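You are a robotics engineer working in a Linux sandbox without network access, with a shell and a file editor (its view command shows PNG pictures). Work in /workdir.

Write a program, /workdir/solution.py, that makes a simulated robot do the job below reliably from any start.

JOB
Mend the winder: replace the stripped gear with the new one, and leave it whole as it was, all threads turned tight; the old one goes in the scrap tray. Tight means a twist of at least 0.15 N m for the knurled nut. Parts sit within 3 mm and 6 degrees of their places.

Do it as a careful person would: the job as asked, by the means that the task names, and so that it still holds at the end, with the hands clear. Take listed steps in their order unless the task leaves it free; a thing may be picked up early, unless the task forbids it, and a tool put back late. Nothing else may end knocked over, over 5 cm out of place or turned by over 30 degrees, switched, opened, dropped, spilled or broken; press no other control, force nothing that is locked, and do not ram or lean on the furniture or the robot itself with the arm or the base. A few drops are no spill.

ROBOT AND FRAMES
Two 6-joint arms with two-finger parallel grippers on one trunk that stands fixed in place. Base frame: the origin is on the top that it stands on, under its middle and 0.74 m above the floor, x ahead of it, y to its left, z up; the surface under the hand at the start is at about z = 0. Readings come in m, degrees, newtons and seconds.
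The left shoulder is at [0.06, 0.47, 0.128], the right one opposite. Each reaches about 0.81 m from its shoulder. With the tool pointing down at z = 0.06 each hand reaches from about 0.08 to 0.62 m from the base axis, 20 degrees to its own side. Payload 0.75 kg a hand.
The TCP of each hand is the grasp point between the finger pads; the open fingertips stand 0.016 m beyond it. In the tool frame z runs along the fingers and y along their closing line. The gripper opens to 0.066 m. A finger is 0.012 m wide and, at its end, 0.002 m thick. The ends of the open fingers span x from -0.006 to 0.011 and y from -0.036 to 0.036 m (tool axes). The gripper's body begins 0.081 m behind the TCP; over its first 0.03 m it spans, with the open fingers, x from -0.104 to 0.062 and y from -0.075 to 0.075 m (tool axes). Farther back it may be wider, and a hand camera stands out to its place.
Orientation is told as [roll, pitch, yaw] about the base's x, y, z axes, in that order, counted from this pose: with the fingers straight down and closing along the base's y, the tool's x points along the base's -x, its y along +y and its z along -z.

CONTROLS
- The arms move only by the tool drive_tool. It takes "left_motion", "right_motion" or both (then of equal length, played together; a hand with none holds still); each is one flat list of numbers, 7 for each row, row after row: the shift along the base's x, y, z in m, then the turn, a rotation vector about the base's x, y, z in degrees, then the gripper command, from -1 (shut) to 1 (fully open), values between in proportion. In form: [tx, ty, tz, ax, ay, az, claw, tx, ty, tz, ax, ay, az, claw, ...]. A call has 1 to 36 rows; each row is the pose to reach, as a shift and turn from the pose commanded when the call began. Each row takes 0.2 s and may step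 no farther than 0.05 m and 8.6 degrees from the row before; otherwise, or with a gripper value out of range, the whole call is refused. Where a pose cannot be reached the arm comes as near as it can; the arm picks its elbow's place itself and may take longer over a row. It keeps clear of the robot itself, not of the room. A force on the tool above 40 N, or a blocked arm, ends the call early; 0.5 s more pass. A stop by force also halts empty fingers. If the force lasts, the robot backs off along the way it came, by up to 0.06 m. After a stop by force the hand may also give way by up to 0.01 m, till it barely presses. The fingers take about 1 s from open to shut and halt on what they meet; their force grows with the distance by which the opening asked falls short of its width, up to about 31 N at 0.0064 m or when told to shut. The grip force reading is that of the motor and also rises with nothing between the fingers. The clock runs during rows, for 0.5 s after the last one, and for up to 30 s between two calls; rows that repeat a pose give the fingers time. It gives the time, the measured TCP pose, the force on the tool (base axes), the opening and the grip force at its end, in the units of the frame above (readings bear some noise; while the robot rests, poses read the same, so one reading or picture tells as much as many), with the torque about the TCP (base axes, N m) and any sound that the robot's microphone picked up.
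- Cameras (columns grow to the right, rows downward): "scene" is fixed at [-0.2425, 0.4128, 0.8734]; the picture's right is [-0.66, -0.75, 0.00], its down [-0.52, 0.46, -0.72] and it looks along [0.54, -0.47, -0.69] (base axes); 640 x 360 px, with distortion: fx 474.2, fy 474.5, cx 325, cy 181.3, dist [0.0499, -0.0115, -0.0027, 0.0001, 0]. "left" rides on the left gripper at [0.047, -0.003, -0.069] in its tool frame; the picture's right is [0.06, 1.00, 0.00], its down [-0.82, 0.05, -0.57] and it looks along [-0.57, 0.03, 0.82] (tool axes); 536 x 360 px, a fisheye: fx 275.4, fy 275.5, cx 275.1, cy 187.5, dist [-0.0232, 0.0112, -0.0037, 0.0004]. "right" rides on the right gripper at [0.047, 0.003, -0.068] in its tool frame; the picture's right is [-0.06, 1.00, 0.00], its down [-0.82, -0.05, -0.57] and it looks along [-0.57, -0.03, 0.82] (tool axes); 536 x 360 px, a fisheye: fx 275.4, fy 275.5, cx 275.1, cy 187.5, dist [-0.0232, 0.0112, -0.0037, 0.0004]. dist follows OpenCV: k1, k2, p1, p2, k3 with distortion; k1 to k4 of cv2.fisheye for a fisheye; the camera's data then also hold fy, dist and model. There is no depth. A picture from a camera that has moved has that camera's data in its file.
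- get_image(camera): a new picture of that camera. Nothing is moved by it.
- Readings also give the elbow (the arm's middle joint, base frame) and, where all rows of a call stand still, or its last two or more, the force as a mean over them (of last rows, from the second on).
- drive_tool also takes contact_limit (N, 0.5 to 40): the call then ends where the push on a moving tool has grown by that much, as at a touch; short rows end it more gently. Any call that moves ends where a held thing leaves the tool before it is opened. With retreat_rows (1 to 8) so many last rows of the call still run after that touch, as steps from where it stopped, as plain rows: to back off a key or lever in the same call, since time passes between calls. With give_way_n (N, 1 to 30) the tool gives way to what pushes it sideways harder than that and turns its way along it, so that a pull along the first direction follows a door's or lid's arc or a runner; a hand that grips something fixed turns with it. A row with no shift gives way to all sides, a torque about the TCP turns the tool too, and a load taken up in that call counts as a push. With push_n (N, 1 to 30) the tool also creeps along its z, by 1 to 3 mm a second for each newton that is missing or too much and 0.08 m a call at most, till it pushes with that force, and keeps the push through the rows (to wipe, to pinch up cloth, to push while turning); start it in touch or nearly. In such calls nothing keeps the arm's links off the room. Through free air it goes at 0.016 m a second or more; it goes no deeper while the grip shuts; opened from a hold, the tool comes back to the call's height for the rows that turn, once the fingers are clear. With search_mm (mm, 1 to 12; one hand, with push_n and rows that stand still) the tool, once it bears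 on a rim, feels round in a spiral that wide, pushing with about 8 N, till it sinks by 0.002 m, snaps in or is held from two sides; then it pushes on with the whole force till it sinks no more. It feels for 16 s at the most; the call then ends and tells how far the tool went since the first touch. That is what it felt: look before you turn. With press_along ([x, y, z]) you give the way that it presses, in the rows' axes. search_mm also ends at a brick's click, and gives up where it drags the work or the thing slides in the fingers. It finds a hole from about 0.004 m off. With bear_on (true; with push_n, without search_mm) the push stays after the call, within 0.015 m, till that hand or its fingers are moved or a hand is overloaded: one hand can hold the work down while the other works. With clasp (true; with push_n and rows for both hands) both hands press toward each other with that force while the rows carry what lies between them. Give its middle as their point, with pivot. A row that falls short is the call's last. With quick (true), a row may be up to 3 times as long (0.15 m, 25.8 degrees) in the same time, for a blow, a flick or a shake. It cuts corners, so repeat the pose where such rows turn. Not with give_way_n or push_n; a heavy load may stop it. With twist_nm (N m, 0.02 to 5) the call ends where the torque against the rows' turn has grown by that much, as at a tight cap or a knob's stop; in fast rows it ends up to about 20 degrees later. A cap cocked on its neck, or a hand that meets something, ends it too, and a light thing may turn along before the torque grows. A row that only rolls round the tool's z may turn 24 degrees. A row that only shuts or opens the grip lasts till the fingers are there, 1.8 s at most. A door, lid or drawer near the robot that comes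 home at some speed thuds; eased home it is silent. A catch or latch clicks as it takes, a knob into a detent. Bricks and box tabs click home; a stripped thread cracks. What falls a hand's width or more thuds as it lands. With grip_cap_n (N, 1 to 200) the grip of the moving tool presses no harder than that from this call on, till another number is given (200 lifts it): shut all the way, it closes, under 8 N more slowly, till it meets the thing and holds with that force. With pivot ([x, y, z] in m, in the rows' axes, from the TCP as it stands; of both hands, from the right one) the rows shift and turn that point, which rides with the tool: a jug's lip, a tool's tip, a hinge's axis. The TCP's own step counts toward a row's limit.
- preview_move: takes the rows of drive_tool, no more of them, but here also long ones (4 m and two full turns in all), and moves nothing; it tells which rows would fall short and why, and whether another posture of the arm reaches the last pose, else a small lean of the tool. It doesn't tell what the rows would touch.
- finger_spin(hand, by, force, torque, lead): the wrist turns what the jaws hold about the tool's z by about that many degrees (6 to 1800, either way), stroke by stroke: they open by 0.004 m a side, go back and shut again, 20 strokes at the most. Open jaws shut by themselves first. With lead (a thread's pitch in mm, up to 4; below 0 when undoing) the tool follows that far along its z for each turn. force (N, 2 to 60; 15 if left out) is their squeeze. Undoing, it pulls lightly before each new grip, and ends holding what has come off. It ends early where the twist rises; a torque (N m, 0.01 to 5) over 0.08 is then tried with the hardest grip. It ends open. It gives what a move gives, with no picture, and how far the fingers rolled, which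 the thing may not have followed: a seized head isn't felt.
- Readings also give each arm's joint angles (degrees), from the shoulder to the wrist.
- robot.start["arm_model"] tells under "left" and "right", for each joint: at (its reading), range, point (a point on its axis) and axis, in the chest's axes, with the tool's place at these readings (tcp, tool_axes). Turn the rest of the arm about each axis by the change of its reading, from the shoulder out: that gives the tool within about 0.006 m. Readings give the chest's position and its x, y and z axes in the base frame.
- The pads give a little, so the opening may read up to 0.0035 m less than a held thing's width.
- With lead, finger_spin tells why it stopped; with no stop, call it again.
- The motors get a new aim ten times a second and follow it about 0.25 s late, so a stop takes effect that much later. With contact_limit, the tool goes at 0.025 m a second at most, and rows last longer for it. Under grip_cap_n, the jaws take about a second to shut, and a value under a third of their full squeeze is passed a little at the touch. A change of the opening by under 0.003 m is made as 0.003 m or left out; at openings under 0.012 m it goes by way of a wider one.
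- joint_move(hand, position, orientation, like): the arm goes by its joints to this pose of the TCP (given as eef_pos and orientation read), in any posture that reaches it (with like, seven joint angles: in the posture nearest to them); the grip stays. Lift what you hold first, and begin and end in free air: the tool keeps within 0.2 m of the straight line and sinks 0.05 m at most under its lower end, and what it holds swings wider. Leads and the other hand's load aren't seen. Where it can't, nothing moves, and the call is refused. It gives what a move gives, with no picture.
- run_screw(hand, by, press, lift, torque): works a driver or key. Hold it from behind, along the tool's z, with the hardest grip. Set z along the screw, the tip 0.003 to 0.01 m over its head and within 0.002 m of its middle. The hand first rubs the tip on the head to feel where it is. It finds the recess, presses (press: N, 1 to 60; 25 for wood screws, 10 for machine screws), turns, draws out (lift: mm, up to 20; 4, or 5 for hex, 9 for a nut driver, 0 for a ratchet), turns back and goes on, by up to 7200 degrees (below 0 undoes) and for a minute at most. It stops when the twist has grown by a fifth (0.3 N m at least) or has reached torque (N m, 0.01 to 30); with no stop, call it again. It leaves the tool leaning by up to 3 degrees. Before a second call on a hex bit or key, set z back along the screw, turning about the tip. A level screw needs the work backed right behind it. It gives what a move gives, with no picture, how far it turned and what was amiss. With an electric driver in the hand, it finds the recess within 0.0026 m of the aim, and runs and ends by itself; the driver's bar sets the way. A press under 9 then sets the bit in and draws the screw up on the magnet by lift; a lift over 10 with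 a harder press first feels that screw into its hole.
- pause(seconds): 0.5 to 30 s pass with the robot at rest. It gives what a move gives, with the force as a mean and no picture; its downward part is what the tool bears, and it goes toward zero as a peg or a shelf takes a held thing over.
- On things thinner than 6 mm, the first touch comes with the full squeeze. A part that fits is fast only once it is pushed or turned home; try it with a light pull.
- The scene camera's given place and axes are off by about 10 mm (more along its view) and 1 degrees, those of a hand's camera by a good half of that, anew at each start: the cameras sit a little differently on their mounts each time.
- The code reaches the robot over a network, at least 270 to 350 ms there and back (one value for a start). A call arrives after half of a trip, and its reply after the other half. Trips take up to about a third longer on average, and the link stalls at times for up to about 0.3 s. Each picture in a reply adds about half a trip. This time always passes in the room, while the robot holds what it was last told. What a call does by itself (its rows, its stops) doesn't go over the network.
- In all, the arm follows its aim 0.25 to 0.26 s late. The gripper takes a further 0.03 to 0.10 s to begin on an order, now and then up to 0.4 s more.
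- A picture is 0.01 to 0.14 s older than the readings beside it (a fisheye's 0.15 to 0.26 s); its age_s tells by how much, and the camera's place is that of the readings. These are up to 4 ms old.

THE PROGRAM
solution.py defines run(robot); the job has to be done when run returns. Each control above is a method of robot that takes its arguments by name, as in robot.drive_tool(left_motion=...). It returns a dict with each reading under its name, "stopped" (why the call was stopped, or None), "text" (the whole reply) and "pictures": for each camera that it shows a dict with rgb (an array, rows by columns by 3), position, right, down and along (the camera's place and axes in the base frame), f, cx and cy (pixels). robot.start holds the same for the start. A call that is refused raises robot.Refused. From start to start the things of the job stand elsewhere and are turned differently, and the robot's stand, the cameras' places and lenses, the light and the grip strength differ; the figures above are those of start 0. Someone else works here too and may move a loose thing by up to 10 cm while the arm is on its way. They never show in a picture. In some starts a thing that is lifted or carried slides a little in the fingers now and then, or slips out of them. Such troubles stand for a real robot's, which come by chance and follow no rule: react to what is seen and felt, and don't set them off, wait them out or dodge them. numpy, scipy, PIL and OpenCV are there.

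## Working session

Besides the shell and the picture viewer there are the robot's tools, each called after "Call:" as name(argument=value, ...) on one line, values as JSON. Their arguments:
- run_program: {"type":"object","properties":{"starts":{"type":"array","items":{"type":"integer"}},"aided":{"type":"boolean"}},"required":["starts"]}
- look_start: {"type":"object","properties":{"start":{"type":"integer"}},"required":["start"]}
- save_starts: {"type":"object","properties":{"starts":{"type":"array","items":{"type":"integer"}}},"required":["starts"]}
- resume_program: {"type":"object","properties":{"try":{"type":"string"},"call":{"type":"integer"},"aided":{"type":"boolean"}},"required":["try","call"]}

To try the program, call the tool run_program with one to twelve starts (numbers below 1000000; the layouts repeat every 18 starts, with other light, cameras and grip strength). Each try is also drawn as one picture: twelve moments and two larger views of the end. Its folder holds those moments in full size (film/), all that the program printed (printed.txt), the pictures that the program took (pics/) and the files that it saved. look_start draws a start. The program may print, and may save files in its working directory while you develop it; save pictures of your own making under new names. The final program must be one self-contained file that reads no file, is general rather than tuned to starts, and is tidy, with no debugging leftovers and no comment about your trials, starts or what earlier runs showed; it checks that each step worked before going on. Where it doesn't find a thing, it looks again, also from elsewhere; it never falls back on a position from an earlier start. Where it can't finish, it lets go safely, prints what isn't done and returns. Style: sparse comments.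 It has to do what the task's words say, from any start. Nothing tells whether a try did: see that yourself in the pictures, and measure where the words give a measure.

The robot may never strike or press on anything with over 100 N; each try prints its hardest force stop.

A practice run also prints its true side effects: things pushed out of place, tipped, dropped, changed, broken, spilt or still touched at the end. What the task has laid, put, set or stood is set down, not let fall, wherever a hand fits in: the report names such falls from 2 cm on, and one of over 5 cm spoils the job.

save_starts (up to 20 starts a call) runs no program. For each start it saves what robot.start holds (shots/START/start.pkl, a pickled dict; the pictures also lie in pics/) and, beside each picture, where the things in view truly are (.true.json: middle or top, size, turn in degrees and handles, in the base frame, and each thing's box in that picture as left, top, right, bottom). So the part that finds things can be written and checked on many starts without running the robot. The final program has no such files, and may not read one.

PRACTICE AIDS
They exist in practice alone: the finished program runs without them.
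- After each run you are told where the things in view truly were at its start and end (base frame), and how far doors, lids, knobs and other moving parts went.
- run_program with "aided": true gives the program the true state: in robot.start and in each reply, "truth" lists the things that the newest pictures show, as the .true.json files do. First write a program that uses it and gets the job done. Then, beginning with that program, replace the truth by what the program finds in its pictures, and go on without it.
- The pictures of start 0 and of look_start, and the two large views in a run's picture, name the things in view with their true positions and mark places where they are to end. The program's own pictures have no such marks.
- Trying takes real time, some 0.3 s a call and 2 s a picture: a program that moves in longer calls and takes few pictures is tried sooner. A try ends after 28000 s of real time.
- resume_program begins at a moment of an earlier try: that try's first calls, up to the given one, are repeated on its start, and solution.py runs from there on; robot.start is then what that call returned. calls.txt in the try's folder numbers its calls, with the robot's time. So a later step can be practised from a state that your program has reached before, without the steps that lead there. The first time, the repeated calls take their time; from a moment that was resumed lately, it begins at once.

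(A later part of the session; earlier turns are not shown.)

```bash
cd /workdir && cat src/a_geom.py src/b_vision.py src/c_model.py
```

```text
"""Mend the yarn winder: strip it down, swap the middle gear, and build it up again."""
import cv2
import numpy as np
from scipy.optimize import least_squares
from scipy.spatial.transform import Rotation

MM = 0.001
DEG = np.pi / 180
UP = np.array([0.0, 0.0, 1.0])
LEVEL = np.array([1.0, 1.0, 0.0])
ORIGIN = np.zeros(3)
TOOL_DOWN = np.diag([-1.0, 1.0, -1.0])


class Trouble(Exception):
    """A step could not be finished."""


# ---------------------------------------------------------------- poses

def pose(p=(0, 0, 0), R=None):
    T = np.eye(4)
    T[:3, 3] = p
    if R is not None:
        T[:3, :3] = R
    return T


def turn(v):
    return cv2.Rodrigues(np.array(v, float))[0]


def rotvec(R):
    return Rotation.from_matrix(R[:3, :3]).as_rotvec()


def flat(x=0.0, y=0.0, z=0.0, yaw=0.0):
    return pose((x, y, z), turn(UP * yaw))


def hand_pose(p, yaw):
    return pose(p, turn(UP * yaw) @ TOOL_DOWN)


def inv(T):
    return pose(-T[:3, :3].T @ T[:3, 3], T[:3, :3].T)


def apply(T, P):
    return np.asarray(P, float) @ T[:3, :3].T + T[:3, 3]


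def shifted(T, d):
    return pose(T[:3, 3] + d, T[:3, :3])


def nudged(T, x):
    """Shift by x[:3] and turn by x[3:] about the pose's own origin, in the outer axes."""
    return pose(T[:3, 3] + x[:3], turn(x[3:6]) @ T[:3, :3])


def gap_between(A, B):
    return np.r_[A[:3, 3] - B[:3, 3], rotvec(A[:3, :3] @ B[:3, :3].T)]


def wrap(a, period=2 * np.pi):
    return (a + period / 2) % period - period / 2


def yaw_of(T):
    return np.arctan2(T[1, 0] - T[0, 1], T[0, 0] + T[1, 1])


def hand_yaw(T):
    return yaw_of(T[:3, :3] @ TOOL_DOWN)


def tilt_of(T):
    return np.arccos(min(1.0, abs(T[2, 2])))


def unit(v):
    return v / np.maximum(np.linalg.norm(v, axis=-1, keepdims=True), 1e-12)


def norm(v):
    return float(np.linalg.norm(v))


# ---------------------------------------------------------------- solids

class Box:
    def __init__(self, colour, lo, hi, edges=True):
        self.colour, self.edges = colour, edges
        self.lo, self.hi = np.array(lo) * MM, np.array(hi) * MM

    def hit(self, eye, rays):
        step = 1 / np.where(np.abs(rays) < 1e-12, 1e-12, rays)
        a, b = (self.lo - eye) * step, (self.hi - eye) * step
        enter = np.minimum(a, b)
        t = enter.max(1)
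        return np.where((t < np.maximum(a, b).min(1)) & (t > 0), t, np.inf), enter.argmax(1) == 2

    def bounds(self):
        return (self.lo + self.hi) / 2, norm(self.hi - self.lo) / 2

    def point(self, c):
        return self.lo + c * (self.hi - self.lo)

    def outline(self, eye, spacing):
        spots, ways = [], []
        for k in range(3):
            n = max(1, int((self.hi[k] - self.lo[k]) / spacing))
            for a, b in ((0, 0), (0, 1), (1, 0), (1, 1)):
                c = np.zeros((n, 3))
                c[:, k], c[:, k - 1], c[:, k - 2] = (np.arange(n) + 0.5) / n, a, b
                spots.append(c)
                ways.append(np.tile(np.eye(3)[k], (n, 1)))
        return np.vstack(spots), np.vstack(ways)


class Round:
    """An upright cylinder or cut cone."""

    def __init__(self, colour, x, y, z0, z1, r0, r1=None, edges=True):
        self.colour, self.edges = colour, edges
        self.at = np.array([x, y]) * MM
        self.z0, self.z1, self.r0, self.r1 = z0 * MM, z1 * MM, r0 * MM, (r0 if r1 is None else r1) * MM
        self.slope = (self.r1 - self.r0) / (self.z1 - self.z0)

    def hit(self, eye, rays):
        o, dz = eye[:2] - self.at, np.where(np.abs(rays[:, 2]) < 1e-12, 1e-12, rays[:, 2])
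        r = self.r0 + self.slope * (eye[2] - self.z0)
        a = rays[:, 0] ** 2 + rays[:, 1] ** 2 - (self.slope * dz) ** 2
        a = np.where(np.abs(a) < 1e-12, 1e-12, a)
        b = rays[:, :2] @ o - r * self.slope * dz
        disc = b * b - a * (o @ o - r * r)
        t = (-b - np.sqrt(np.maximum(disc, 0))) / a
        z = eye[2] + t * dz
        side = np.where((disc > 0) & (t > 0) & (z > self.z0) & (z < self.z1), t, np.inf)
        level, radius = (self.z1, self.r1) if eye[2] > self.z0 else (self.z0, self.r0)
        t = (level - eye[2]) / dz
        cap = np.where((t > 0) & (((o + t[:, None] * rays[:, :2]) ** 2).sum(1) < radius ** 2), t, np.inf)
        return np.minimum(side, cap), cap < side

    def bounds(self):
        return np.r_[self.at, (self.z0 + self.z1) / 2], np.hypot(max(self.r0, self.r1), (self.z1 - self.z0) / 2)

    def point(self, c):
        r = self.r0 + (self.r1 - self.r0) * c[:, 2:]
        return np.hstack([self.at + r * c[:, :2], self.z0 + (self.z1 - self.z0) * c[:, 2:]])

    def outline(self, eye, spacing):
        spots, ways = [], []
        for level, radius in ((0, self.r0), (1, self.r1)):
            n = max(10, int(9 * radius / spacing))
            a = np.arange(n) * 2 * np.pi / n
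            spots.append(np.c_[np.cos(a), np.sin(a), np.full(n, level)])
            ways.append(np.c_[-np.sin(a), np.cos(a), np.zeros(n)])
        o = eye[:2] - self.at
        k = (self.r0 + self.slope * (eye[2] - self.z0)) / max(norm(o), 1e-9)
        n = int(1.4 * (self.z1 - self.z0) / spacing)
        if abs(k) < 1 and n:
            for a in np.arctan2(o[1], o[0]) + np.array([-1, 1]) * np.arccos(k):
                spots.append(np.c_[np.full(n, np.cos(a)), np.full(n, np.sin(a)), (np.arange(n) + 0.5) / n])
                ways.append(np.tile(unit(np.array([self.slope * np.cos(a), self.slope * np.sin(a), 1])), (n, 1)))
        return np.vstack(spots), np.vstack(ways)


# ---------------------------------------------------------------- pictures

TABLE, CREAM, SLATE, GREEN, GOLD, WOOD, RED, DARK, WHITE, BLUE, STEEL = range(11)
# Mean and spread of log(R/G), log(B/G) and log brightness, counted from the table top's.
PAINT = np.array([
    [0.00, 0.00, -0.10, 0.030, 0.035, 0.40],
    [0.05, -0.08, -0.10, 0.035, 0.040, 0.45],
    [-0.19, 0.11, -0.50, 0.070, 0.060, 0.40],
    [-0.60, 0.00, -0.70, 0.180, 0.090, 0.40],
    [0.22, -0.68, -0.40, 0.120, 0.160, 0.50],
    [0.22, -0.35, -0.35, 0.060, 0.080, 0.35],
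    [0.85, -0.05, -0.80, 0.220, 0.100, 0.40],
    [0.00, 0.00, -1.35, 0.100, 0.100, 0.30],
    [0.00, 0.03, 0.15, 0.030, 0.035, 0.25],
    [-0.28, 0.38, -0.40, 0.100, 0.120, 0.40],
    [0.00, 0.03, -0.30, 0.040, 0.050, 0.50]], np.float32)
ACROSS = np.array([[0, 1], [-1, 0]])


def tone(rgb):
    level = np.log(np.maximum(rgb, 0) + 8)
    return np.stack([level[..., 0] - level[..., 1], level[..., 2] - level[..., 1], level.mean(-1)], -1)


def sample(image, uv):
    uv = uv.astype(np.float32)
    return cv2.remap(image, uv[..., 0], uv[..., 1], cv2.INTER_CUBIC, borderMode=cv2.BORDER_REPLICATE)


class View:
    def __init__(self, picture, white=None):
        self.rgb = picture["rgb"].astype(np.float32)
        self.f = np.array([picture["f"], picture["fy"]])
        self.centre = np.array([picture["cx"], picture["cy"]])
        self.lens = np.array(picture["dist"], float)
        self.fisheye = picture["model"] == "fisheye"
        u, _, vt = np.linalg.svd(np.array([picture["right"], picture["down"], picture["along"]]).T)
        self.told = pose(picture["position"], u @ vt)
        self.height, self.width = self.rgb.shape[:2]
        self.free = np.ones((self.height, self.width), np.uint8)
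        if self.fisheye:
            y, x = np.mgrid[:self.height, :self.width]
            self.free[np.hypot(x - self.centre[0], y - self.centre[1]) > 1.04 * self.f[0]] = 0
        self.raw = tone(cv2.GaussianBlur(self.rgb, (0, 0), 1.0))
        self.white = white

    def table_tone(self, cam, scene=()):
        """The commonest light tone where the table should be in sight."""
        uv = np.mgrid[4:self.width:5, 4:self.height:5].reshape(2, -1).T
        uv = uv[self.sees(uv)]
        rays = self.rays(uv)
        depth, colour, _, _ = cast(cam, rays, scene)
        at = apply(cam, rays * depth[:, None])
        uv = uv[(colour == TABLE) & (np.abs(at[:, 0] - 0.27) < 0.22) & (np.abs(at[:, 1]) < 0.45)]
        if len(uv) < 200:
            return None
        tones = self.raw[uv[:, 1], uv[:, 0]]
        tones = tones[tones[:, 2] > np.percentile(tones[:, 2], 80) - 0.35]
        white = np.median(tones, 0)
        for _ in range(4):
            off = np.linalg.norm(tones[:, :2] - white[:2], axis=1)
            white = np.median(tones[off <= max(0.035, np.percentile(off, 20))], 0)
        return white

    def misfit(self, colour, tones=None):
        tones = self.raw if tones is None else tones
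        return (((tones - self.white - PAINT[colour, ..., :3]) / PAINT[colour, ..., 3:]) ** 2).sum(-1)

    def project(self, P):
        if not self.fisheye:
            K = np.array([[self.f[0], 0, self.centre[0]], [0, self.f[1], self.centre[1]], [0, 0, 1]])
            return cv2.projectPoints(P, np.zeros(3), np.zeros(3), K, self.lens)[0][:, 0]
        r = np.maximum(np.hypot(P[:, 0], P[:, 1]), 1e-9)
        a = np.arctan2(r, P[:, 2])
        return self.centre + self.f * P[:, :2] * (a * self.bend(np.minimum(a, 1.5)) / r)[:, None]

    def bend(self, a):
        k, a2 = self.lens, a * a
        return 1 + a2 * (k[0] + a2 * (k[1] + a2 * (k[2] + a2 * k[3])))

    def rays(self, uv):
        m = (uv - self.centre) / self.f
        if not self.fisheye:
            return unit(np.c_[cv2.undistortPoints(m[:, None], np.eye(3), self.lens)[:, 0], np.ones(len(m))])
        a = r = np.maximum(np.linalg.norm(m, axis=1), 1e-9)
        for _ in range(3):
            a = r / self.bend(np.minimum(a, 1.5))
        return np.c_[m * (np.sin(a) / r)[:, None], np.cos(a)]

    def sees(self, uv):
        x, y = np.round(uv).astype(int).T
        inside = (x > 2) & (x < self.width - 3) & (y > 2) & (y < self.height - 3)
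        return inside & (self.free[y.clip(0, self.height - 1), x.clip(0, self.width - 1)] > 0)

    def on_level(self, cam, uv, z):
        rays = self.rays(np.atleast_2d(uv).astype(float)) @ cam[:3, :3].T
        return cam[:3, 3] + rays * ((z - cam[2, 3]) / np.minimum(rays[:, 2], -1e-3))[:, None]

    def normals(self, P, ways):
        uv = self.project(P)
        return uv, unit(self.project(P + 1e-4 * ways) - uv) @ ACROSS

    def profiles(self, uv, normals, reach):
        """Along each normal: the places tried, the colours before and after, and the slope between."""
        s = np.arange(-reach - 3, reach + 3.1, 0.5)
        at = uv[:, None] + s[:, None] * normals[:, None]
        rgb = sum(sample(self.rgb, at + k * (normals @ ACROSS)[:, None]) for k in (-1.2, 0, 1.2)) / 3
        cut = [rgb[:, k:k + len(s) - 12] for k in range(13)]
        before, after = sum(cut[:4]) / 4, sum(cut[9:]) / 4
        slope = ((cut[7] + cut[8] - cut[4] - cut[5]) * unit(after - before)).sum(-1) / 3
        return s[6:-6], before, after, slope


def best_step(s, slope, score):
    """The best scoring peak of each slope, to a fraction of a pixel."""
    peak = np.zeros(slope.shape, bool)
    peak[:, 1:-1] = (slope[:, 1:-1] >= slope[:, :-2]) & (slope[:, 1:-1] > slope[:, 2:])
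    score = score * peak
    i, k = np.arange(len(slope)), score.argmax(1).clip(1, len(s) - 2)
    a, b, c = slope[i, k - 1], slope[i, k], slope[i, k + 1]
    return s[k] + (0.25 * (a - c) / np.minimum(a - 2 * b + c, -1e-6)).clip(-0.5, 0.5), score[i, k]


def cast(cam, rays, scene):
    """What each ray meets first: its distance, colour, whether it faces up, and the part's index."""
    rays = rays @ cam[:3, :3].T
    depth = np.where(rays[:, 2] < -1e-6, -cam[2, 3] / np.minimum(rays[:, 2], -1e-6), 9.0)
    colour, top, owner = np.full(len(rays), TABLE), np.ones(len(rays), bool), np.full(len(rays), -1)
    for i, (T, solids) in enumerate(scene):
        eye, ways = apply(inv(T), cam[:3, 3]), rays @ T[:3, :3]
        for solid in solids:
            middle, radius = solid.bounds()
            along = ways @ (middle - eye)
            k = np.flatnonzero(along ** 2 > (middle - eye) @ (middle - eye) - radius ** 2)
            t, cap = solid.hit(eye, ways[k])
            near = t < depth[k]
            k = k[near]
            depth[k], colour[k], top[k], owner[k] = t[near], solid.colour, cap[near], i
    return depth, colour, top, owner


class Edges:
    """Points on the edges of a scene that a camera should see, and where the picture has them."""

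    def __init__(self, view, cam, scene, wanted, reach):
        rows = [np.zeros((0, 14))]
        for i in wanted:
            M = inv(cam) @ scene[i][0]
            eye = inv(M)[:3, 3]
            for j, solid in enumerate(scene[i][1]):
                if solid.edges:
                    spots, ways = solid.outline(eye, 3 * MM)
                    P = solid.point(spots)
                    rows.append(np.c_[np.tile([i, j], (len(P), 1)), spots, P, apply(M, P), ways @ M[:3, :3].T])
        rows = np.vstack(rows)
        uv, n = view.normals(rows[:, 8:11], rows[:, 11:])
        keep = view.sees(uv + 3 * n) & view.sees(uv - 3 * n)
        rows, uv, n = rows[keep], uv[keep], n[keep]
        probes = uv[:, None] + np.array([-2.6, -0.6, 0, 0.6, 2.6])[:, None] * n[:, None]
        depth, colour, top, _ = (a.reshape(-1, 5) for a in cast(cam, view.rays(probes.reshape(-1, 2)), scene))
        crease = (top[:, 0] == top[:, 1]) & (top[:, 3] == top[:, 4]) & (top[:, 1] != top[:, 3])
        keep = ((depth[:, 2] > np.linalg.norm(rows[:, 8:11], axis=1) - 0.7 * MM)
                & (colour[:, 0] == colour[:, 1]) & (colour[:, 3] == colour[:, 4])
                & ((colour[:, 1] != colour[:, 3]) | crease))
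        self.rows, self.uv, self.normal = rows[keep], uv[keep], n[keep]
        self.owner, self.point = self.rows[:, 0].astype(int), self.rows[:, 5:8]
        self.aim, self.found = self.uv, np.zeros(len(self.uv), bool)
        self.sharp = colour[keep, 1] != colour[keep, 3]
        if keep.any():
            self.seek(view, colour[keep][:, [1, 3]], top[keep][:, [1, 3]].astype(float), reach)

    def seek(self, view, colour, top, reach):
        s, before, after, slope = view.profiles(self.uv, self.normal, reach)
        before, after = tone(before), tone(after)
        a, b = PAINT[colour[:, 0]], PAINT[colour[:, 1]]
        change = b[:, :3] - a[:, :3]
        change[:, 2] += 0.4 * (top[:, 1] - top[:, 0])
        weight = change / (a[:, 3:] ** 2 + b[:, 3:] ** 2)
        weight /= (weight * change).sum(1, keepdims=True)
        step = ((after - before) * weight[:, None]).sum(-1)
        miss = view.misfit(colour[:, :1], before) + view.misfit(colour[:, 1:], after)
        score = np.minimum(step, 1.2) * np.exp(-miss / 40 - 0.3 * (s / reach) ** 2) * (slope > 3) * slope / (abs(slope) + 6)
        shift, score = best_step(s, slope, score)
        self.aim, self.found = self.uv + shift[:, None] * self.normal, score > 0.15

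    def offsets(self, view, cam, poses):
        M = (inv(cam) @ np.array(poses))[self.owner]
        P = (M[:, :3, :3] @ self.point[:, :, None])[:, :, 0] + M[:, :3, 3]
        return ((view.project(P) - self.aim) * self.normal).sum(1)


def robust_step(residual, x, information, scale, use, noise=1.0):
    """One Gauss-Newton step with outliers weighted down and a prior around zero."""
    r0 = residual(x)[use]
    J = np.array([(residual(x + 1e-5 * e)[use] - r0) / 1e-5 for e in np.eye(len(x))]).T
    step = np.zeros(len(x))
    for _ in range(6):
        w = 1 / (1 + ((r0 + J @ step) / scale) ** 2) / noise ** 2
        H = (J.T * w) @ J + information
        step = -np.linalg.solve(H, (J.T * w) @ r0 + information @ x)
    return x + step, H


# ---------------------------------------------------------------- fingers

def finger_corners(gap, side):
    """One finger's outline from its far root over the tip to its near shoulder, in the tool frame."""
    corners = np.array([[-12.9, 0, -41.6], [-3.1, 0, 16], [6.9, 0, 16], [6.9, 1.5, 16], [16.4, 11.5, -21.6]]) * MM
    return (corners + [0, gap / 2, 0]) * [1, side, 1]


def finger_edges(gap):
    points, ways = [], []
    for side in (1, -1):
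        c = finger_corners(gap, side)
        for a, b, t in ((0, 1, np.linspace(0.2, 0.96, 25)), (1, 2, np.linspace(0.2, 0.8, 10)),
                        (3, 4, np.linspace(0.06, 0.7, 20))):
            points.append(c[a] + t[:, None] * (c[b] - c[a]))
            ways.append(np.tile(-side * unit(c[b] - c[a]), (len(t), 1)))
    return np.vstack(points), np.vstack(ways)


def hide_fingers(view, mount, gap):
    hidden = np.zeros_like(view.free)
    for side in (1, -1):
        c = finger_corners(gap, side)
        shoulder, out = c[3] + 0.7 * (c[4] - c[3]), np.array([0, 0.15 * side, 0])
        root = c[0] + 0.5 * (c[0] - c[1])
        ring = np.array([root, c[1], c[2], c[3], shoulder, shoulder + out, root + out, root])
        P = np.vstack([np.linspace(a, b, 12) for a, b in zip(ring, ring[1:])])
        cv2.fillPoly(hidden, [np.round(view.project(apply(inv(mount), P))).astype(np.int32)], 1)
    view.free[cv2.dilate(hidden, np.ones((5, 5), np.uint8)) > 0] = 0


def find_mount(view, told, gap):
    """The camera's true place on the hand, from the fingers in its picture; None if they are unclear."""
    points, ways = finger_edges(gap)

    def outline(x):
        M = inv(nudged(told, x))
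        return view.normals(apply(M, points), ways @ M[:3, :3].T)

    def contrast(x):
        uv, n = outline(x)
        inside, outside = sample(view.raw[..., 2], np.array([uv - 4 * n, uv + 4 * n]))
        return (outside - inside).clip(-1, 1).sum()

    grid = np.mgrid[-12:12.1:1.5, -12:12.1:1.5, -12:12.1:6].reshape(3, -1).T * MM
    x = max((np.r_[told[:3, :3] @ g, 0, 0, 0] for g in grid), key=contrast)
    information = np.diag(1 / np.array([4 * MM] * 3 + [0.6 * DEG] * 3) ** 2)
    for reach in (12, 8, 5, 3, 2, 2):
        uv, n = outline(x)
        s, before, after, slope = view.profiles(uv, n, reach)
        shift, score = best_step(s, slope, slope * (after.sum(-1) > before.sum(-1)) / (before.mean(-1) + 10))
        aim, use = uv + shift[:, None] * n, (score > 0.2) & view.sees(uv)
        x, _ = robust_step(lambda y: ((outline(y)[0] - aim) * n).sum(1), x, information, 0.2 * reach, use, 0.5)
    good = use & (np.abs(((outline(x)[0] - aim) * n).sum(1)) < 0.8)
    tips = np.r_[25:35, 80:90]
    return nudged(told, x) if good.mean() > 0.75 and good[tips].mean() > 0.7 else None


# ---------------------------------------------------------------- the winder, in mm, x from crank to cone

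class Part:
    def __init__(self, name, solids, home=(0, 0, 0)):
        self.name, self.solids = name, solids
        self.home = pose(np.array(home) * MM)
        self.place(None, np.eye(4), FIXED)

    def place(self, parent, T, slack):
        """parent carries the part (None is the table); slack is how far T may be off, in the parent's axes."""
        self.parent, self.T, self.slack = parent, T, np.array(slack, float)


def slack(xy, z, tilt, yaw):
    return np.array([xy * MM, xy * MM, z * MM, tilt * DEG, tilt * DEG, yaw * DEG])


FIXED = slack(0, 0, 0, 0)


def make_parts():
    body = [Box(SLATE, (-134, -59.2, 3.4), (134, 59.2, 17.9)), Box(CREAM, (-120, -51.5, 17.9), (90, 51.5, 44)),
            Round(DARK, -55, 0, 44, 78, 5, edges=False), Round(DARK, 41, 0, 44, 70, 5, edges=False)]
    nut = [Round(GOLD, 0, 0, 0, 13.8, 13)]
    parts = [
        Part("winder", body),
        Part("cover", [Box(CREAM, (-105, -51.5, 0), (105, 51.5, 5)), Box(CREAM, (4.4, -29.5, 5), (15.2, 29.5, 21))], (-15, 0, 44)),
        Part("cone nut", nut, (77, -33, 49)),
        Part("crank nut", nut, (-105.1, 33, 49)),
        Part("crank", [Round(RED, 0, 0, 0, 21.8, 11.8), Box(RED, (-48, -6.8, 15), (0, 6.8, 20)),
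                       Round(WOOD, -48.3, 0, 21.5, 52.8, 8.7)], (-55.1, 0, 64)),
        Part("cone", [Round(GREEN, 0, 0, 0, 14, 12, edges=False), Round(GREEN, 0, 0, 14, 17.7, 29.9),
                      Round(GREEN, 0, 0, 17.7, 94, 19.9, 14.0)], (41, 0, 56))]
    return {part.name: part for part in parts}
```

```bash
cd /workdir && cat src/d_arm.py src/e_world.py
```

```text
# ---------------------------------------------------------------- arms

JOINTS = [0, 1, 3, 4, 5, 6]
OPEN = 0.066


def read_pose(reply, side):
    R = Rotation.from_euler("xyz", reply[side + "_orientation"], degrees=True).as_matrix()
    return pose(reply[side + "_eef_pos"], R @ TOOL_DOWN)


class Arm:
    """One arm. Its joints read q and truly stand at q + bias; they are told aim, which is q + sag + lead."""

    def __init__(self, robot, side):
        self.robot, self.side = robot, side
        start = robot.start
        model, chest = start["arm_model"][side], np.array(start["chest position"])
        self.zero = np.array(model["at"])[JOINTS] * DEG
        self.points = np.array(model["point"])[JOINTS] + chest
        self.axes = unit(np.array(model["axis"])[JOINTS])
        u, _, vt = np.linalg.svd(np.array(model["tool_axes"]).T)
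        self.tool = pose(model["tcp"] + chest, u @ vt)
        self.shoulder = self.points[1]
        self.length = norm(self.points[2] - self.points[1]) + norm(self.points[4] - self.points[2])
        self.wrist = norm(self.tool[:3, 3] - self.points[4])
        self.bias, self.sag = np.zeros(6), np.array([0, -0.5, -0.5, 0, -0.1, 0]) * DEG
        self.take(start)
        read = read_pose(start, side)
        self.reckon(hand_pose(ORIGIN, np.round(hand_yaw(read) / (5 * DEG)) * 5 * DEG))
        self.mount = inv(read) @ View(start["pictures"][side]).told
        self.seen_at, self.opening, self.white = self.q, self.gap, None

    def chain(self, q):
        T, points, axes = np.eye(4), [], []
        for p, a, angle in zip(self.points, self.axes, q - self.zero):
            points.append(apply(T, p))
            axes.append(T[:3, :3] @ a)
            R = turn(a * angle)
            T = T @ pose(p - R @ p, R)
        return T @ self.tool, np.array(points), np.array(axes)

    def forward(self, q):
        return self.chain(q)[0]

    def jacobian(self, q):
        T, points, axes = self.chain(q)
        return T, np.vstack([np.cross(axes, T[:3, 3] - points).T, axes.T])

    def solve(self, goal, q):
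        for _ in range(25):
            T, J = self.jacobian(q)
            step = np.linalg.solve(J.T @ J + 2e-5 * np.eye(6), J.T @ gap_between(goal, T))
            q = q + step * min(1, 0.3 / max(norm(step), 1e-9))
            if norm(step) < 1e-4:
                break
        return q

    def take(self, reply):
        """Note a reply's readings; the pose is read more finely than the joints, so it refines them."""
        side, self.reply = self.side, reply
        q = np.array(reply[side + "_joint angles"])[JOINTS] * DEG
        T, J = self.jacobian(q)
        w = 1 / np.array([0.1 * MM] * 3 + [0.06 * DEG] * 3) ** 2
        error = gap_between(read_pose(reply, side), T)
        self.q = q + np.linalg.solve((J.T * w) @ J + np.eye(6) / (0.08 * DEG) ** 2, (J.T * w) @ error)
        self.gap, self.squeeze = reply[side + "_finger_gap"], reply[side + "_grasp_force"]
        self.force, self.torque = np.array(reply[side + "_wrist_force"]), np.array(reply[side + "_ft_torque"])

    def reckon(self, turned):
        """Where the command lies after a call that moved it by itself: it keeps its turn and is slack."""
        self.command = pose(self.forward(self.q + self.sag)[:3, 3], turned[:3, :3])
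        self.aim = self.solve(self.command, self.q + self.sag)

    @property
    def hand(self):
        return self.forward(self.q + self.bias)

    @property
    def lead(self):
        return self.aim - self.q - self.sag

    def wrist_at(self, T):
        return T[:3, 3] - self.wrist * T[:3, 2]

    def spare_reach(self, T):
        return self.length - norm(self.wrist_at(T) - self.shoulder)

    def within_reach(self, T, margin):
        out = self.wrist_at(T) - self.shoulder
        most = np.sqrt((self.length - margin) ** 2 - out[2] ** 2)
        return shifted(T, out * LEVEL * min(0, most / norm(out[:2]) - 1))

    def bearing(self, p):
        return np.arctan2(p[1] - self.shoulder[1], p[0] - self.shoulder[0])

    def posture(self, goal):
        """True joint angles for a pose with the hand about upright, the wrist's roll wrapped into its range."""
        bearing = self.bearing(goal[:3, 3])
        return self.solve(goal, np.array([bearing, 0.2, 1.4, 0, 1.5, wrap(bearing - hand_yaw(goal))]))

    def friction(self, q):
        """How far each joint trails its command while it moves; the shoulder's share grows with its load."""
        out = norm((self.chain(q)[1][4] - self.shoulder)[:2])
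        return np.array([0.17, 0.05 + 1.5 * out, 0.45, 0.13, 0.14, 0.28]) * DEG

    def drive(self, rows, **options):
        """rows: shifts and turns from the present command, each with an opening."""
        motion = [round(float(v), 5) for d, gap in rows for v in (*d[:3], *d[3:] / DEG, 2 * gap / OPEN - 1)]
        self.take(self.robot.drive_tool(**{self.side + "_motion": motion}, **options))
        self.opening, self.command = rows[-1][1], nudged(self.command, rows[-1][0])
        if self.reply["stopped"]:
            twist = hand_yaw(self.forward(self.q + self.sag)) - hand_yaw(self.command)
            self.reckon(self.command @ flat(yaw=-twist))
        elif "push_n" in options:
            self.reckon(self.command)
        return not self.reply["stopped"]

    def send(self, aims, opening=None, **options):
        """Drive through joint commands, a row for each or more where one would be too long."""
        opening, poses = min(OPEN, self.opening if opening is None else opening), [self.command]
        for aim in aims:
            last = poses[-1]
            d = gap_between(self.forward(aim), last)
            n = int(np.ceil(max(norm(d[:3]) / 0.048, norm(d[3:]) / (8.4 * DEG), 1e-6)))
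            poses += [nudged(last, d * k / n) for k in range(1, n + 1)]
        self.aim = aims[-1]
        while len(poses) > 1:
            steps = [gap_between(T, self.command) for T in poses[1:37]]
            n = next((k for k, d in enumerate(steps) if norm(d[3:]) > 170 * DEG), len(steps))
            if not self.drive([(d, opening) for d in steps[:n]], **options):
                return False
            poses = poses[n:]
        return True

    def run(self, path, free=True, **options):
        """Take the joints through a path of readings, with their commands set ahead by the friction."""
        start = q = self.q
        lead, aims = self.lead.clip(-self.friction(q), self.friction(q)), []
        for goal in path:
            going = np.abs(goal - q) > 0.03 * DEG
            lead = np.where(going, np.sign(goal - q) * self.friction(goal), lead)
            q = np.where(going, goal, q)
            aims.append(q + lead + self.sag)
        if not self.send(aims, **options):
            return False
        if free:
            slipped = np.abs(np.vstack([path, self.q]) - start).max(0) > 0.4 * DEG
            band = 2.5 * self.friction(q)
            self.sag = self.aim - self.q - np.where(slipped, lead, self.lead.clip(-band, band))
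        return True

    def line(self, goals, pace):
        path, T, q = [], self.hand, self.q + self.bias
        for goal in goals:
            d = gap_between(goal, T)
            n = int(np.ceil(max(norm(d[:3]) / pace, norm(d[3:]) / (7.5 * DEG), 1e-6)))
            for k in range(1, n + 1):
                q = self.solve(self.within_reach(nudged(T, d * k / n), 0.001), q)
                path.append(q - self.bias)
            T = goal
        return path

    def move(self, *goals, pace=0.035, rest=2, **options):
        """Along straight lines through the goals."""
        path = self.line(goals, pace)
        return self.run(path + path[-1:] * rest, **options)

    def travel(self, goal, height, pace=0.04, **options):
        """Up to the given height, across, and down to the goal."""
        here = self.hand
        start, end = (self.within_reach(shifted(T, UP * max(0, height - T[2, 3])), 0.012) for T in (here, goal))
        sweep = (self.posture(end) - self.q - self.bias) @ [1, 0, 0, 0, 0, -1]
        sweep += wrap(hand_yaw(end) - hand_yaw(start) - sweep)
        d = gap_between(nudged(end, np.r_[0, 0, 0, UP * -sweep]), start)
        between = [nudged(nudged(start, d * t), np.r_[0, 0, 0, UP * sweep * t]) for t in (1 / 3, 2 / 3) if abs(sweep) > 2]
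        goals = [start] * (norm(gap_between(start, here)) > 0.004) + between + [end]
        return self.move(*goals, *[goal] * (norm(gap_between(goal, end)) > 1e-4), pace=pace, **options)

    def by_wrist(self, goal, point, level=0.0):
        """The goal, tipped a little about a point of the hand so that the stiff big joints need not turn back."""
        pivot, wrist = apply(goal, point), self.wrist_at(self.hand)
        stem = self.wrist_at(goal) - pivot
        if norm((wrist - pivot - stem) * LEVEL) > 3.5 * MM:
            return goal
        new = (wrist - pivot) * LEVEL
        new[2] = np.sqrt(stem @ stem - new @ new)
        R = turn(np.cross(unit(stem), unit(new)))
        rise = wrist[2] - pivot[2] - new[2]
        return pose(pivot + R @ (goal[:3, 3] - pivot) + UP * rise * (abs(rise) < level), R @ goal[:3, :3])

    def glide(self, goal, point=ORIGIN, pace=0.008, **options):
        return self.move(self.by_wrist(goal, point), pace=pace, **options)

    def settle(self, goal, point=ORIGIN, close=0.7 * MM, level=2 * MM, tries=3):
        """Edge up to a nearby pose. A joint sticks on a very short step, so it takes a run-up for one."""
        for left in range(tries, -1, -1):
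            miss, twist = apply(goal, point) - apply(self.hand, point), gap_between(goal, self.hand)[3:]
            if norm(miss[:2]) < close and abs(miss[2]) < level and norm(twist * [1, 1, 2]) < 1.3 * DEG:
                return True
            if left:
                step = self.solve(self.by_wrist(goal, point, level), self.q + self.bias) - self.q - self.bias
                step[np.abs(step) < np.array([0.05, 0.05, 0.05, 0.06, 0.06, 0.15]) * DEG] = 0
                back = np.where(np.abs(step) < 0.45 * DEG, -0.45 * DEG * np.sign(step), 0)
                self.run([self.q + back] * (2 if back.any() else 0) + [self.q + step] * 3)
        return False

    def jaws(self, opening, **options):
        return self.send([self.aim], opening, **options)

    def relax(self, **options):
        return self.send([self.q + self.sag] * 2, **options)

    def roll(self, *steps, pace=23 * DEG, **options):
        """Steps along and about the wrist's own axis: each a reading for its roll, an opening and a rise."""
        axis, rows = self.command[:3, 2], []
        last = self.aim[5], self.opening, 0
        for angle, opening, rise in steps:
            n = int(np.ceil(abs(angle - last[0]) / pace))
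            for a in np.linspace(last[0], angle, n + 1)[1:] if n else [angle]:
                rows.append((np.r_[-axis * rise, axis * (a - self.aim[5])], opening))
            last = angle, opening, rise
        done = self.drive(rows, **options)
        self.aim = self.solve(self.command, np.r_[self.aim[:5], last[0]] if done else self.aim)
        return done

    def spin(self, **options):
        self.take(self.robot.finger_spin(hand=self.side, **options))
        self.reckon(self.command @ flat(yaw=hand_yaw(self.command) - hand_yaw(self.forward(self.q + self.sag))))
        self.opening = self.gap
        return self.reply["text"]

# ---------------------------------------------------------------- what is where

TIP = pose((0, 0, 0.014))


class World:
    """Keeps the arms' joint errors and the parts' poses in step with the hand cameras' pictures."""

    def __init__(self, robot):
        self.robot = robot
        self.arms = self.left, self.right = Arm(robot, "left"), Arm(robot, "right")
        self.parts = make_parts()
        self.winder = self.parts["winder"]
        for part in self.parts.values():
            if part is not self.winder:
                part.place(self.winder, part.home, FIXED)
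        # Covariance of the left and right joint errors and of the winder's x, y and yaw.
        one = np.r_[np.array([1.5, 1.5, 1.5, 2.5, 3, 2.5]) * DEG, 0.7 * MM, 0.7 * MM, 0.5 * DEG, 0.5 * DEG]
        self.doubt = np.diag(np.r_[one, one, 0.02, 0.02, 4 * DEG] ** 2)

    def where(self, thing):
        if thing is None:
            return np.eye(4)
        return thing.hand if isinstance(thing, Arm) else self.where(thing.parent) @ thing.T

    def hand_over(self, part, parent, loose):
        part.place(parent, inv(self.where(parent)) @ self.where(part), loose)

    def scene(self):
        return [(self.where(part), part.solids) for part in self.parts.values()]

    def picture(self, arm):
        view = View(self.robot.get_image(camera=arm.side)["pictures"][arm.side], arm.white)
        hide_fingers(view, arm.mount, arm.gap)
        if arm.white is None:
            view.white = arm.white = view.table_tone(arm.hand @ arm.mount, self.scene())
        return view

    def align(self, arm, view, span=8):
        """A first guess of the joint errors: the camera's turn that best lays the colours over each other."""
        cam = arm.hand @ arm.mount
        rays = view.rays(np.mgrid[-40:view.width + 40:5, -40:view.height + 40:5].reshape(2, -1).T.astype(float))
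        colour = cast(cam, rays, self.scene())[1]
        rays, colour = rays[colour != TABLE], colour[colour != TABLE]
        odds = np.stack([np.exp(-0.5 * np.minimum(view.misfit(c), 20)) for c in range(STEEL)], -1)
        odds = cv2.GaussianBlur(odds / odds.sum(-1, keepdims=True) * view.free[..., None], (0, 0), 2.5)
        weight = 1 / np.sqrt(np.bincount(colour)[colour])

        def score(v):
            uv = view.project(rays @ turn(v))
            ok = view.sees(uv) & (colour < STEEL)
            x, y = np.round(uv[ok]).astype(int).T
            return odds[y, x, colour[ok]] @ weight[ok]

        best = max(np.mgrid[-span:span + 1:2, -span:span + 1:2, -6:7:6].reshape(3, -1).T * DEG, key=score)
        best = max(best + np.mgrid[-1:1.1:0.5, -1:1.1:0.5, -3:4:3].reshape(3, -1).T * DEG, key=score)
        return arm.solve(cam @ pose(R=turn(best)) @ inv(arm.mount), arm.q + arm.bias) - arm.q - arm.bias

    def look(self, arm, parts=None, view=None, wide=False):
        """Fit the scene to a picture. Returns the share of each part's edges that were found."""
        view = view or self.picture(arm)
        everything = list(self.parts.values())
        wanted = [everything.index(part) for part in parts or everything]
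        own = slice(0, 6) if arm is self.left else slice(10, 16)
        drift = 0.08 * DEG + np.minimum(0.012 * np.abs(arm.q - arm.seen_at)[:3].sum(), 0.5 * DEG)
        doubt = self.doubt.copy()
        doubt[own, own] += np.eye(6) * drift ** 2
        doubt[20:, 20:] += np.diag([0.2 * MM, 0.2 * MM, 0.1 * DEG]) ** 2
        loose = [everything[i] for i in wanted if everything[i].slack.any()]
        spreads = np.concatenate([np.zeros(23)] + [part.slack[part.slack > 0] for part in loose])
        prior = np.diag(spreads ** 2)
        prior[:23, :23] = doubt
        information = np.linalg.inv(prior)
        kept = [(a.bias, a.mount) for a in self.arms], [part.T for part in everything]

        def put(x):
            for a, (bias, mount), y in zip(self.arms, kept[0], (x[:10], x[10:20])):
                a.bias = bias + y[:6]
                a.mount = nudged(TIP, np.r_[y[6:8], 0, y[8:10], 0]) @ inv(TIP) @ mount
            self.winder.T = nudged(kept[1][0], np.r_[x[20:22], 0, 0, 0, x[22]])
            k = 23
            for part in loose:
                d, free = np.zeros(6), part.slack > 0
                d[free], k = x[k:k + free.sum()], k + free.sum()
                part.T = nudged(kept[1][everything.index(part)], d)
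            return arm.hand @ arm.mount, [self.where(part) for part in everything]

        x = np.zeros(len(prior))
        if wide:
            x[own] = self.align(arm, view)
        for reach in (10, 8, 6, 4, 2.5, 2.5) if wide else (8, 5, 3, 2.5):
            edges = Edges(view, put(x)[0], self.scene(), wanted, reach)
            x, H = robust_step(lambda y: edges.offsets(view, *put(y)), x, information, 0.25 * reach, edges.found)
        good = edges.found & (np.abs(edges.offsets(view, *put(x))) < 1)
        self.doubt, arm.seen_at = np.linalg.inv(H)[:23, :23], arm.q
        self.sight = view, edges, x
        return {part.name: (int(good[edges.owner == i].sum()), int((edges.owner == i).sum()))
                for i, part in enumerate(everything) if (edges.owner == i).any()}
```

```bash
cd /workdir && cat src/dev.py src/exp1.py src/run1.py tmp/mock.py tmp/lib.py
```

```text
# ---------------------------------------------------------------- DEV ONLY
import pickle, os, time
np.set_printoptions(linewidth=200, suppress=True, precision=2)
U = np.array([MM] * 3 + [DEG] * 3)
class Spy:
    def __init__(s, robot):
        s.r = robot; s.start = robot.start; s.Refused = robot.Refused; s.n = 0; s.log = []; s.truth = robot.start.get('truth'); s.clock = 0
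    def __getattr__(s, name):
        f = getattr(s.r, name)
        def call(**k):
            s.n += 1
            r = f(**k)
            s.truth = r.get('truth', s.truth); s.clock = r.get('clock', s.clock)
            s.log.append((s.n, name, k, r))
            if r.get('stopped'): print('   [%d] STOPPED' % s.n, r['stopped'])
            if name in ('finger_spin',) or 'search_mm' in k or 'push_n' in k or 'sound' in r or 'heard' in r['text']:
                print('   [%d]' % s.n, name, {a: b for a, b in k.items() if 'motion' not in a}, [l for l in r['text'].split('\n') if not l.startswith(('left', 'right', 'chest'))])
            return r
        return call
def draw_sight(w, name):
    view, e, x = w.sight; sc = 2
    im = cv2.resize(view.rgb.astype(np.uint8)[..., ::-1], None, fx=sc, fy=sc, interpolation=cv2.INTER_CUBIC).copy()
    cs, _ = cv2.findContours(cv2.resize(view.free, None, fx=sc, fy=sc), cv2.RETR_LIST, cv2.CHAIN_APPROX_SIMPLE); cv2.drawContours(im, cs, -1, (160, 80, 0))
    for p, a, o in zip(e.uv, e.aim, e.found):
        cv2.circle(im, tuple(np.round((p + .5) * sc - .5).astype(int)), 1, (255, 0, 255) if not o else (0, 255, 0) if norm(a - p) < 1 else (0, 0, 255), -1)
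    cv2.imwrite(name, im, [cv2.IMWRITE_JPEG_QUALITY, 90])
class Keep(pickle.Pickler):
    def reducer_override(s, o):
        if isinstance(o, View): return (int, ())
        return NotImplemented
    def persistent_id(s, o): return 'robot' if isinstance(o, Spy) else None
def register():
    import sys, types
    m = sys.modules.setdefault('sol', types.ModuleType('sol'))
    for n, c in list(globals().items()):
        if isinstance(c, type) and c.__module__ in ('<run_path>', '__main__', 'sol'):
            c.__module__ = 'sol'; setattr(m, n, c)
def save(obj, name):
    register()
    with open(name, 'wb') as f: Keep(f).dump(obj)
def load(name, robot):
    class Un(pickle.Unpickler):
        def persistent_load(s, p): return robot
        def find_class(s, m, n): return globals()[n] if m == 'sol' else super().find_class(m, n)
    with open(name, 'rb') as f: return Un(f).load()
def true(robot, name):
    return [t for t in robot.truth or [] if t['name'] == name]
def show(a, tag=''):
    print('  %s t=%.0f n=%d hand %s yaw %.1f tilt %.1f F %s gap %.1f sq %.0f lead %s' % (tag, a.robot.clock, a.robot.n, a.hand[:3, 3] / MM, hand_yaw(a.hand) / DEG, tilt_of(a.hand) / DEG, a.force, a.gap / MM, a.squeeze, a.lead / DEG))
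def look(w, a, **k):
    T = a.hand
    r = w.look(a, **k)
    print('look n=%d' % a.robot.n, gap_between(a.hand, T) / U, 'W', w.winder.T[:2, 3] / MM, '%.1f' % (yaw_of(w.winder.T) / DEG), r)
    draw_sight(w, 's%03d.jpg' % a.robot.n); w.sight = None; save(w, 'c%03d.pkl' % a.robot.n)
def tr(robot, *names):
    for n in names:
        for t in true(robot, n): print('    true', n, t['centre'], t['yaw'], t['tilt'], t['foot_top_z'])
def at(w, x, y, z, yaw): return hand_pose(apply(w.winder.T, np.array([x, y, z]) * MM), yaw_of(w.winder.T) + yaw * DEG)
def settle(a, T, point=ORIGIN, **k):
    for _ in range(5):
        e = gap_between(T, a.hand) / U; e[:3] = (apply(T, point) - apply(a.hand, point)) / MM; print('    miss', e, 'lead', a.lead / DEG)
        if a.settle(T, point, tries=0): break
        a.settle(T, point, tries=1)
def resume(robot, path):
    w = load(path, robot); return w
def lower(a, T, steps=4, d=4):
    """down to T, and on in steps until it bears"""
    for k in range(steps):
        G = shifted(T, -UP * k * d * MM)
        a.glide(G, free=False); show(a, 'down miss %.1f' % ((a.hand[2, 3] - G[2, 3]) / MM))
        if a.hand[2, 3] - G[2, 3] > 2.5 * MM: break
    a.relax(); show(a, 'relaxed')
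def revive(robot, path):
    return load(path, robot)
S = 160 * DEG
def unscrew(w, a, nut, x, y, spot):
    robot = a.robot
    yaw = (a.bearing(apply(w.winder.T, [x * MM, y * MM, 0])) - S - yaw_of(w.winder.T)) / DEG
    a.travel(at(w, x, y, 92, yaw), 0.14, opening=0.04); look(w, a)
    G = at(w, x, y, 68, yaw)
    a.move(G, pace=0.01); look(w, a); settle(a, G); a.relax(); show(a, 'at nut')
    nut.slack = slack(0, 2, 0, 0); up = 0
    for k in range(10):
        z = a.hand[2, 3] if k == 0 else z + 0.9 * MM
        d = 0 if k == 0 else -5 * MM + 0.9 * MM
        first = [(-S, 0, d), (-S, 0.034, d), (S, 0.034, d), (S, 0.034, d)] if k else []
        a.roll(*first, (a.aim[5] if k == 0 else S, 0, d), (-S, 0, d), (-S, 0, d + 5 * MM), (-S, 0, d + 5 * MM))
        show(a, 'stroke rise %.1f' % ((a.hand[2, 3] - z) / MM))
        if k >= 4: look(w, a); tr(robot, 'knurled nut')
        if k >= 5 and a.hand[2, 3] - z > 3.2 * MM: break
    w.hand_over(nut, a, slack(1.5, 2, 4, 0))
    a.glide(shifted(a.hand, UP * 20 * MM), free=False); show(a); look(w, a); tr(robot, 'knurled nut'); print(gap_between(nut.T, pose(R=TOOL_DOWN)) / U)
    park(w, a, nut, flat(*spot, 0, 0), 0.04); tr(robot, 'knurled nut')

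def park(w, a, part, T, opening, keep_yaw=False, height=0.15):
    G = T @ inv(part.T)
    if not keep_yaw: G = hand_pose(G[:3, 3], a.bearing(T[:3, 3]) + np.clip(a.q[5], -1, 1) * -1)
    a.travel(shifted(G, UP * 0.012), height); look(w, a, parts=[part]); lower(a, shifted(G, -UP * 0.002))
    a.jaws(opening); w.hand_over(part, None, slack(2, 1, 2, 3)); show(a)
    a.move(shifted(G, UP * 0.045)); look(w, a, parts=[part])

def run(robot):
    robot = Spy(robot); w = World(robot); a = w.right; P = w.parts
    t = true(robot, 'yarn winder')[0]; w.winder.T = flat(*t['centre'][:2], 0, t['yaw'] * DEG)
    w.doubt[20:, 20:] = np.diag([1 * MM, 1 * MM, 1 * DEG]) ** 2
    try:
        a.travel(at(w, 10, 0, 210, 180), 0.24); show(a)
        a.mount = find_mount(View(robot.get_image(camera='right')['pictures']['right']), a.mount, a.gap)
        look(w, a, wide=True)
        a.move(at(w, 41, 0, 170, 180), opening=0.05); show(a); look(w, a)
        a.move(at(w, 41, 0, 125, 180), pace=0.015); look(w, a); settle(a, at(w, 41, 0, 125, 180))
        a.jaws(0); show(a, 'shut'); look(w, a)
        w.hand_over(P['cone'], a, slack(1, 1, 1.5, 0))
        a.glide(at(w, 41, 0, 155, 180), free=False); show(a, 'pulled')
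        park(w, a, P['cone'], flat(0.43, -0.46, 0, 0), 0.06, height=0.18); tr(robot, 'winding cone')
        a.travel(at(w, -55, 0, 125, 180), 0.15, opening=0.04); look(w, a)
        a.move(at(w, -55, 0, 83, 180), pace=0.015); look(w, a); settle(a, at(w, -55, 0, 83, 180))
        a.jaws(0); show(a, 'shut'); look(w, a)
        w.hand_over(P['crank'], a, slack(1, 1, 1.5, 2))
        a.glide(at(w, -55, 0, 110, 180), free=False); show(a, 'pulled')
        rest = flat(0.43, -0.35, 0, 270 * DEG) @ pose((-0.012, 0, 0), turn([0, -19 * DEG, 0])) @ pose((0.012, 0, 0))
        park(w, a, P['crank'], rest, 0.04, True); tr(robot, 'winder crank')
        unscrew(w, a, P['cone nut'], 77, -33, (0.40, -0.20))
        unscrew(w, a, P['crank nut'], -105.1, 33, (0.40, -0.12))
        a.travel(at(w, -5, 0, 110, 90), 0.14, opening=0.03); look(w, a)
        a.move(at(w, -5, 0, 68, 90), pace=0.015); look(w, a); settle(a, at(w, -5, 0, 68, 90))
        a.jaws(0); show(a, 'shut'); look(w, a)
        w.hand_over(P['cover'], a, slack(1, 1, 1, 1))
        for z in (78, 92, 112):
            a.glide(at(w, -5, 0, z, 90), free=False); show(a, 'pulled'); look(w, a); tr(robot, 'gear cover', 'crank gear', 'spindle gear')
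        park(w, a, P['cover'], flat(0.12, -0.28, 0, 0), 0.03, True, 0.16); tr(robot, 'gear cover')
        for T in (at(w, 0, 0, 140, 90), at(w, 0, 0, 100, 90), at(w, 60, 0, 100, 135), at(w, 0, 0, 100, 180), at(w, -60, 0, 100, 180), at(w, -60, 0, 100, 270), at(w, 0, 0, 90, 270), at(w, 60, 0, 100, 270)):
            a.travel(T, 0.14, opening=0.066); look(w, a, parts=[w.winder])
        for t in robot.truth: print(t)
        save(w, 'end.pkl')
    finally:
        save(robot.log, 'log.pkl')
"""Dry run of solution.py against a kinematic stand-in with a simple renderer: catches slips of the pen."""
import runpy,pickle,sys,numpy as np,cv2,os,json
from scipy.spatial.transform import Rotation
sys.path.insert(0,'/workdir/tmp')
from lay import things_of
n=int(sys.argv[1]);os.makedirs('/workdir/tmp/mock',exist_ok=True);os.chdir('/workdir/tmp/mock')
G=runpy.run_path('/workdir/solution.py');G=G['run'].__globals__
class Refused(Exception):pass
class Robot:
    Refused=Refused
    def __init__(s):
        s.start=pickle.load(open(f'/workdir/shots/{n}/start.pkl','rb'));s.start['truth']=things_of(n)
        s.arms={k:G['Arm'](s,k) for k in('left','right')};s.t=0;s.r=dict(s.start);s.r.pop('pictures')
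        s.C={k:a.command.copy() for k,a in s.arms.items()}
    def reply(s):
        s.r.update(stopped=None,text='',clock=s.t);return dict(s.r)
    def drive_tool(s,left_motion=None,right_motion=None,**k):
        for side,m in(('left',left_motion),('right',right_motion)):
            if m is None:continue
            m=np.array(m).reshape(-1,7);assert 1<=len(m)<=36,len(m);assert abs(m[:,6]).max()<=1
            a=s.arms[side];C0=last=s.C[side]
            for row in m:
                T=G['nudged'](C0,np.r_[row[:3],np.radians(row[3:6])]);d=G['gap_between'](T,last);last=T
                roll=np.linalg.norm(d[:3])<1e-4 and np.linalg.norm(np.cross(d[3:],T[:3,2]))<1e-3
                assert np.linalg.norm(d[:3])<=.05 and np.degrees(np.linalg.norm(d[3:]))<=(24 if roll else 8.6),d
                a.aim=a.solve(T,a.aim);s.t+=.2
                assert abs(a.aim[5])<np.radians(175),a.aim
            s.C[side]=T;s.t+=.85
            e=a.aim-a.sag-a.q;b=a.friction(a.q);a.q=a.q+e-e.clip(-b,b);T=a.forward(a.q)
            q=np.zeros(7);q[[0,1,3,4,5,6]]=np.degrees(a.q)
            s.r.update({side+'_eef_pos':T[:3,3],side+'_orientation':Rotation.from_matrix(T[:3,:3]@G['TOOL_DOWN']).as_euler('xyz',degrees=True),side+'_joint angles':q,side+'_finger_gap':max(.02,(row[6]+1)*.033)})
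        return s.reply()
    def pause(s,seconds): s.t+=seconds;return s.reply()
    def finger_spin(s,**k): return s.reply()
    def get_image(s,camera): return {'pictures':{camera:s.start['pictures'][camera]},'text':'','stopped':None}
def look(self,arm,*a,**k): return {}
G['World'].look=look;G['draw_sight']=lambda *a:0;G['save']=lambda *a:0
r=Robot();G['run'](r);print('sim time',r.t)
import glob,pickle,sys,types,numpy as np
src=''.join(open(f).read() for f in sorted(glob.glob('/workdir/src/[a-z]_*.py')))+open('/workdir/src/dev.py').read()
m=types.ModuleType('sol');sys.modules['sol']=m
exec(compile(src,'/workdir/tmp/all.py','exec'),m.__dict__)
open('/workdir/tmp/all.py','w').write(src)
globals().update({k:v for k,v in m.__dict__.items() if not k.startswith('__')})
class Fake:
    def __init__(s,n): s.start=pickle.load(open(f'/workdir/shots/{n}/start.pkl','rb')); s.Refused=RuntimeError
```

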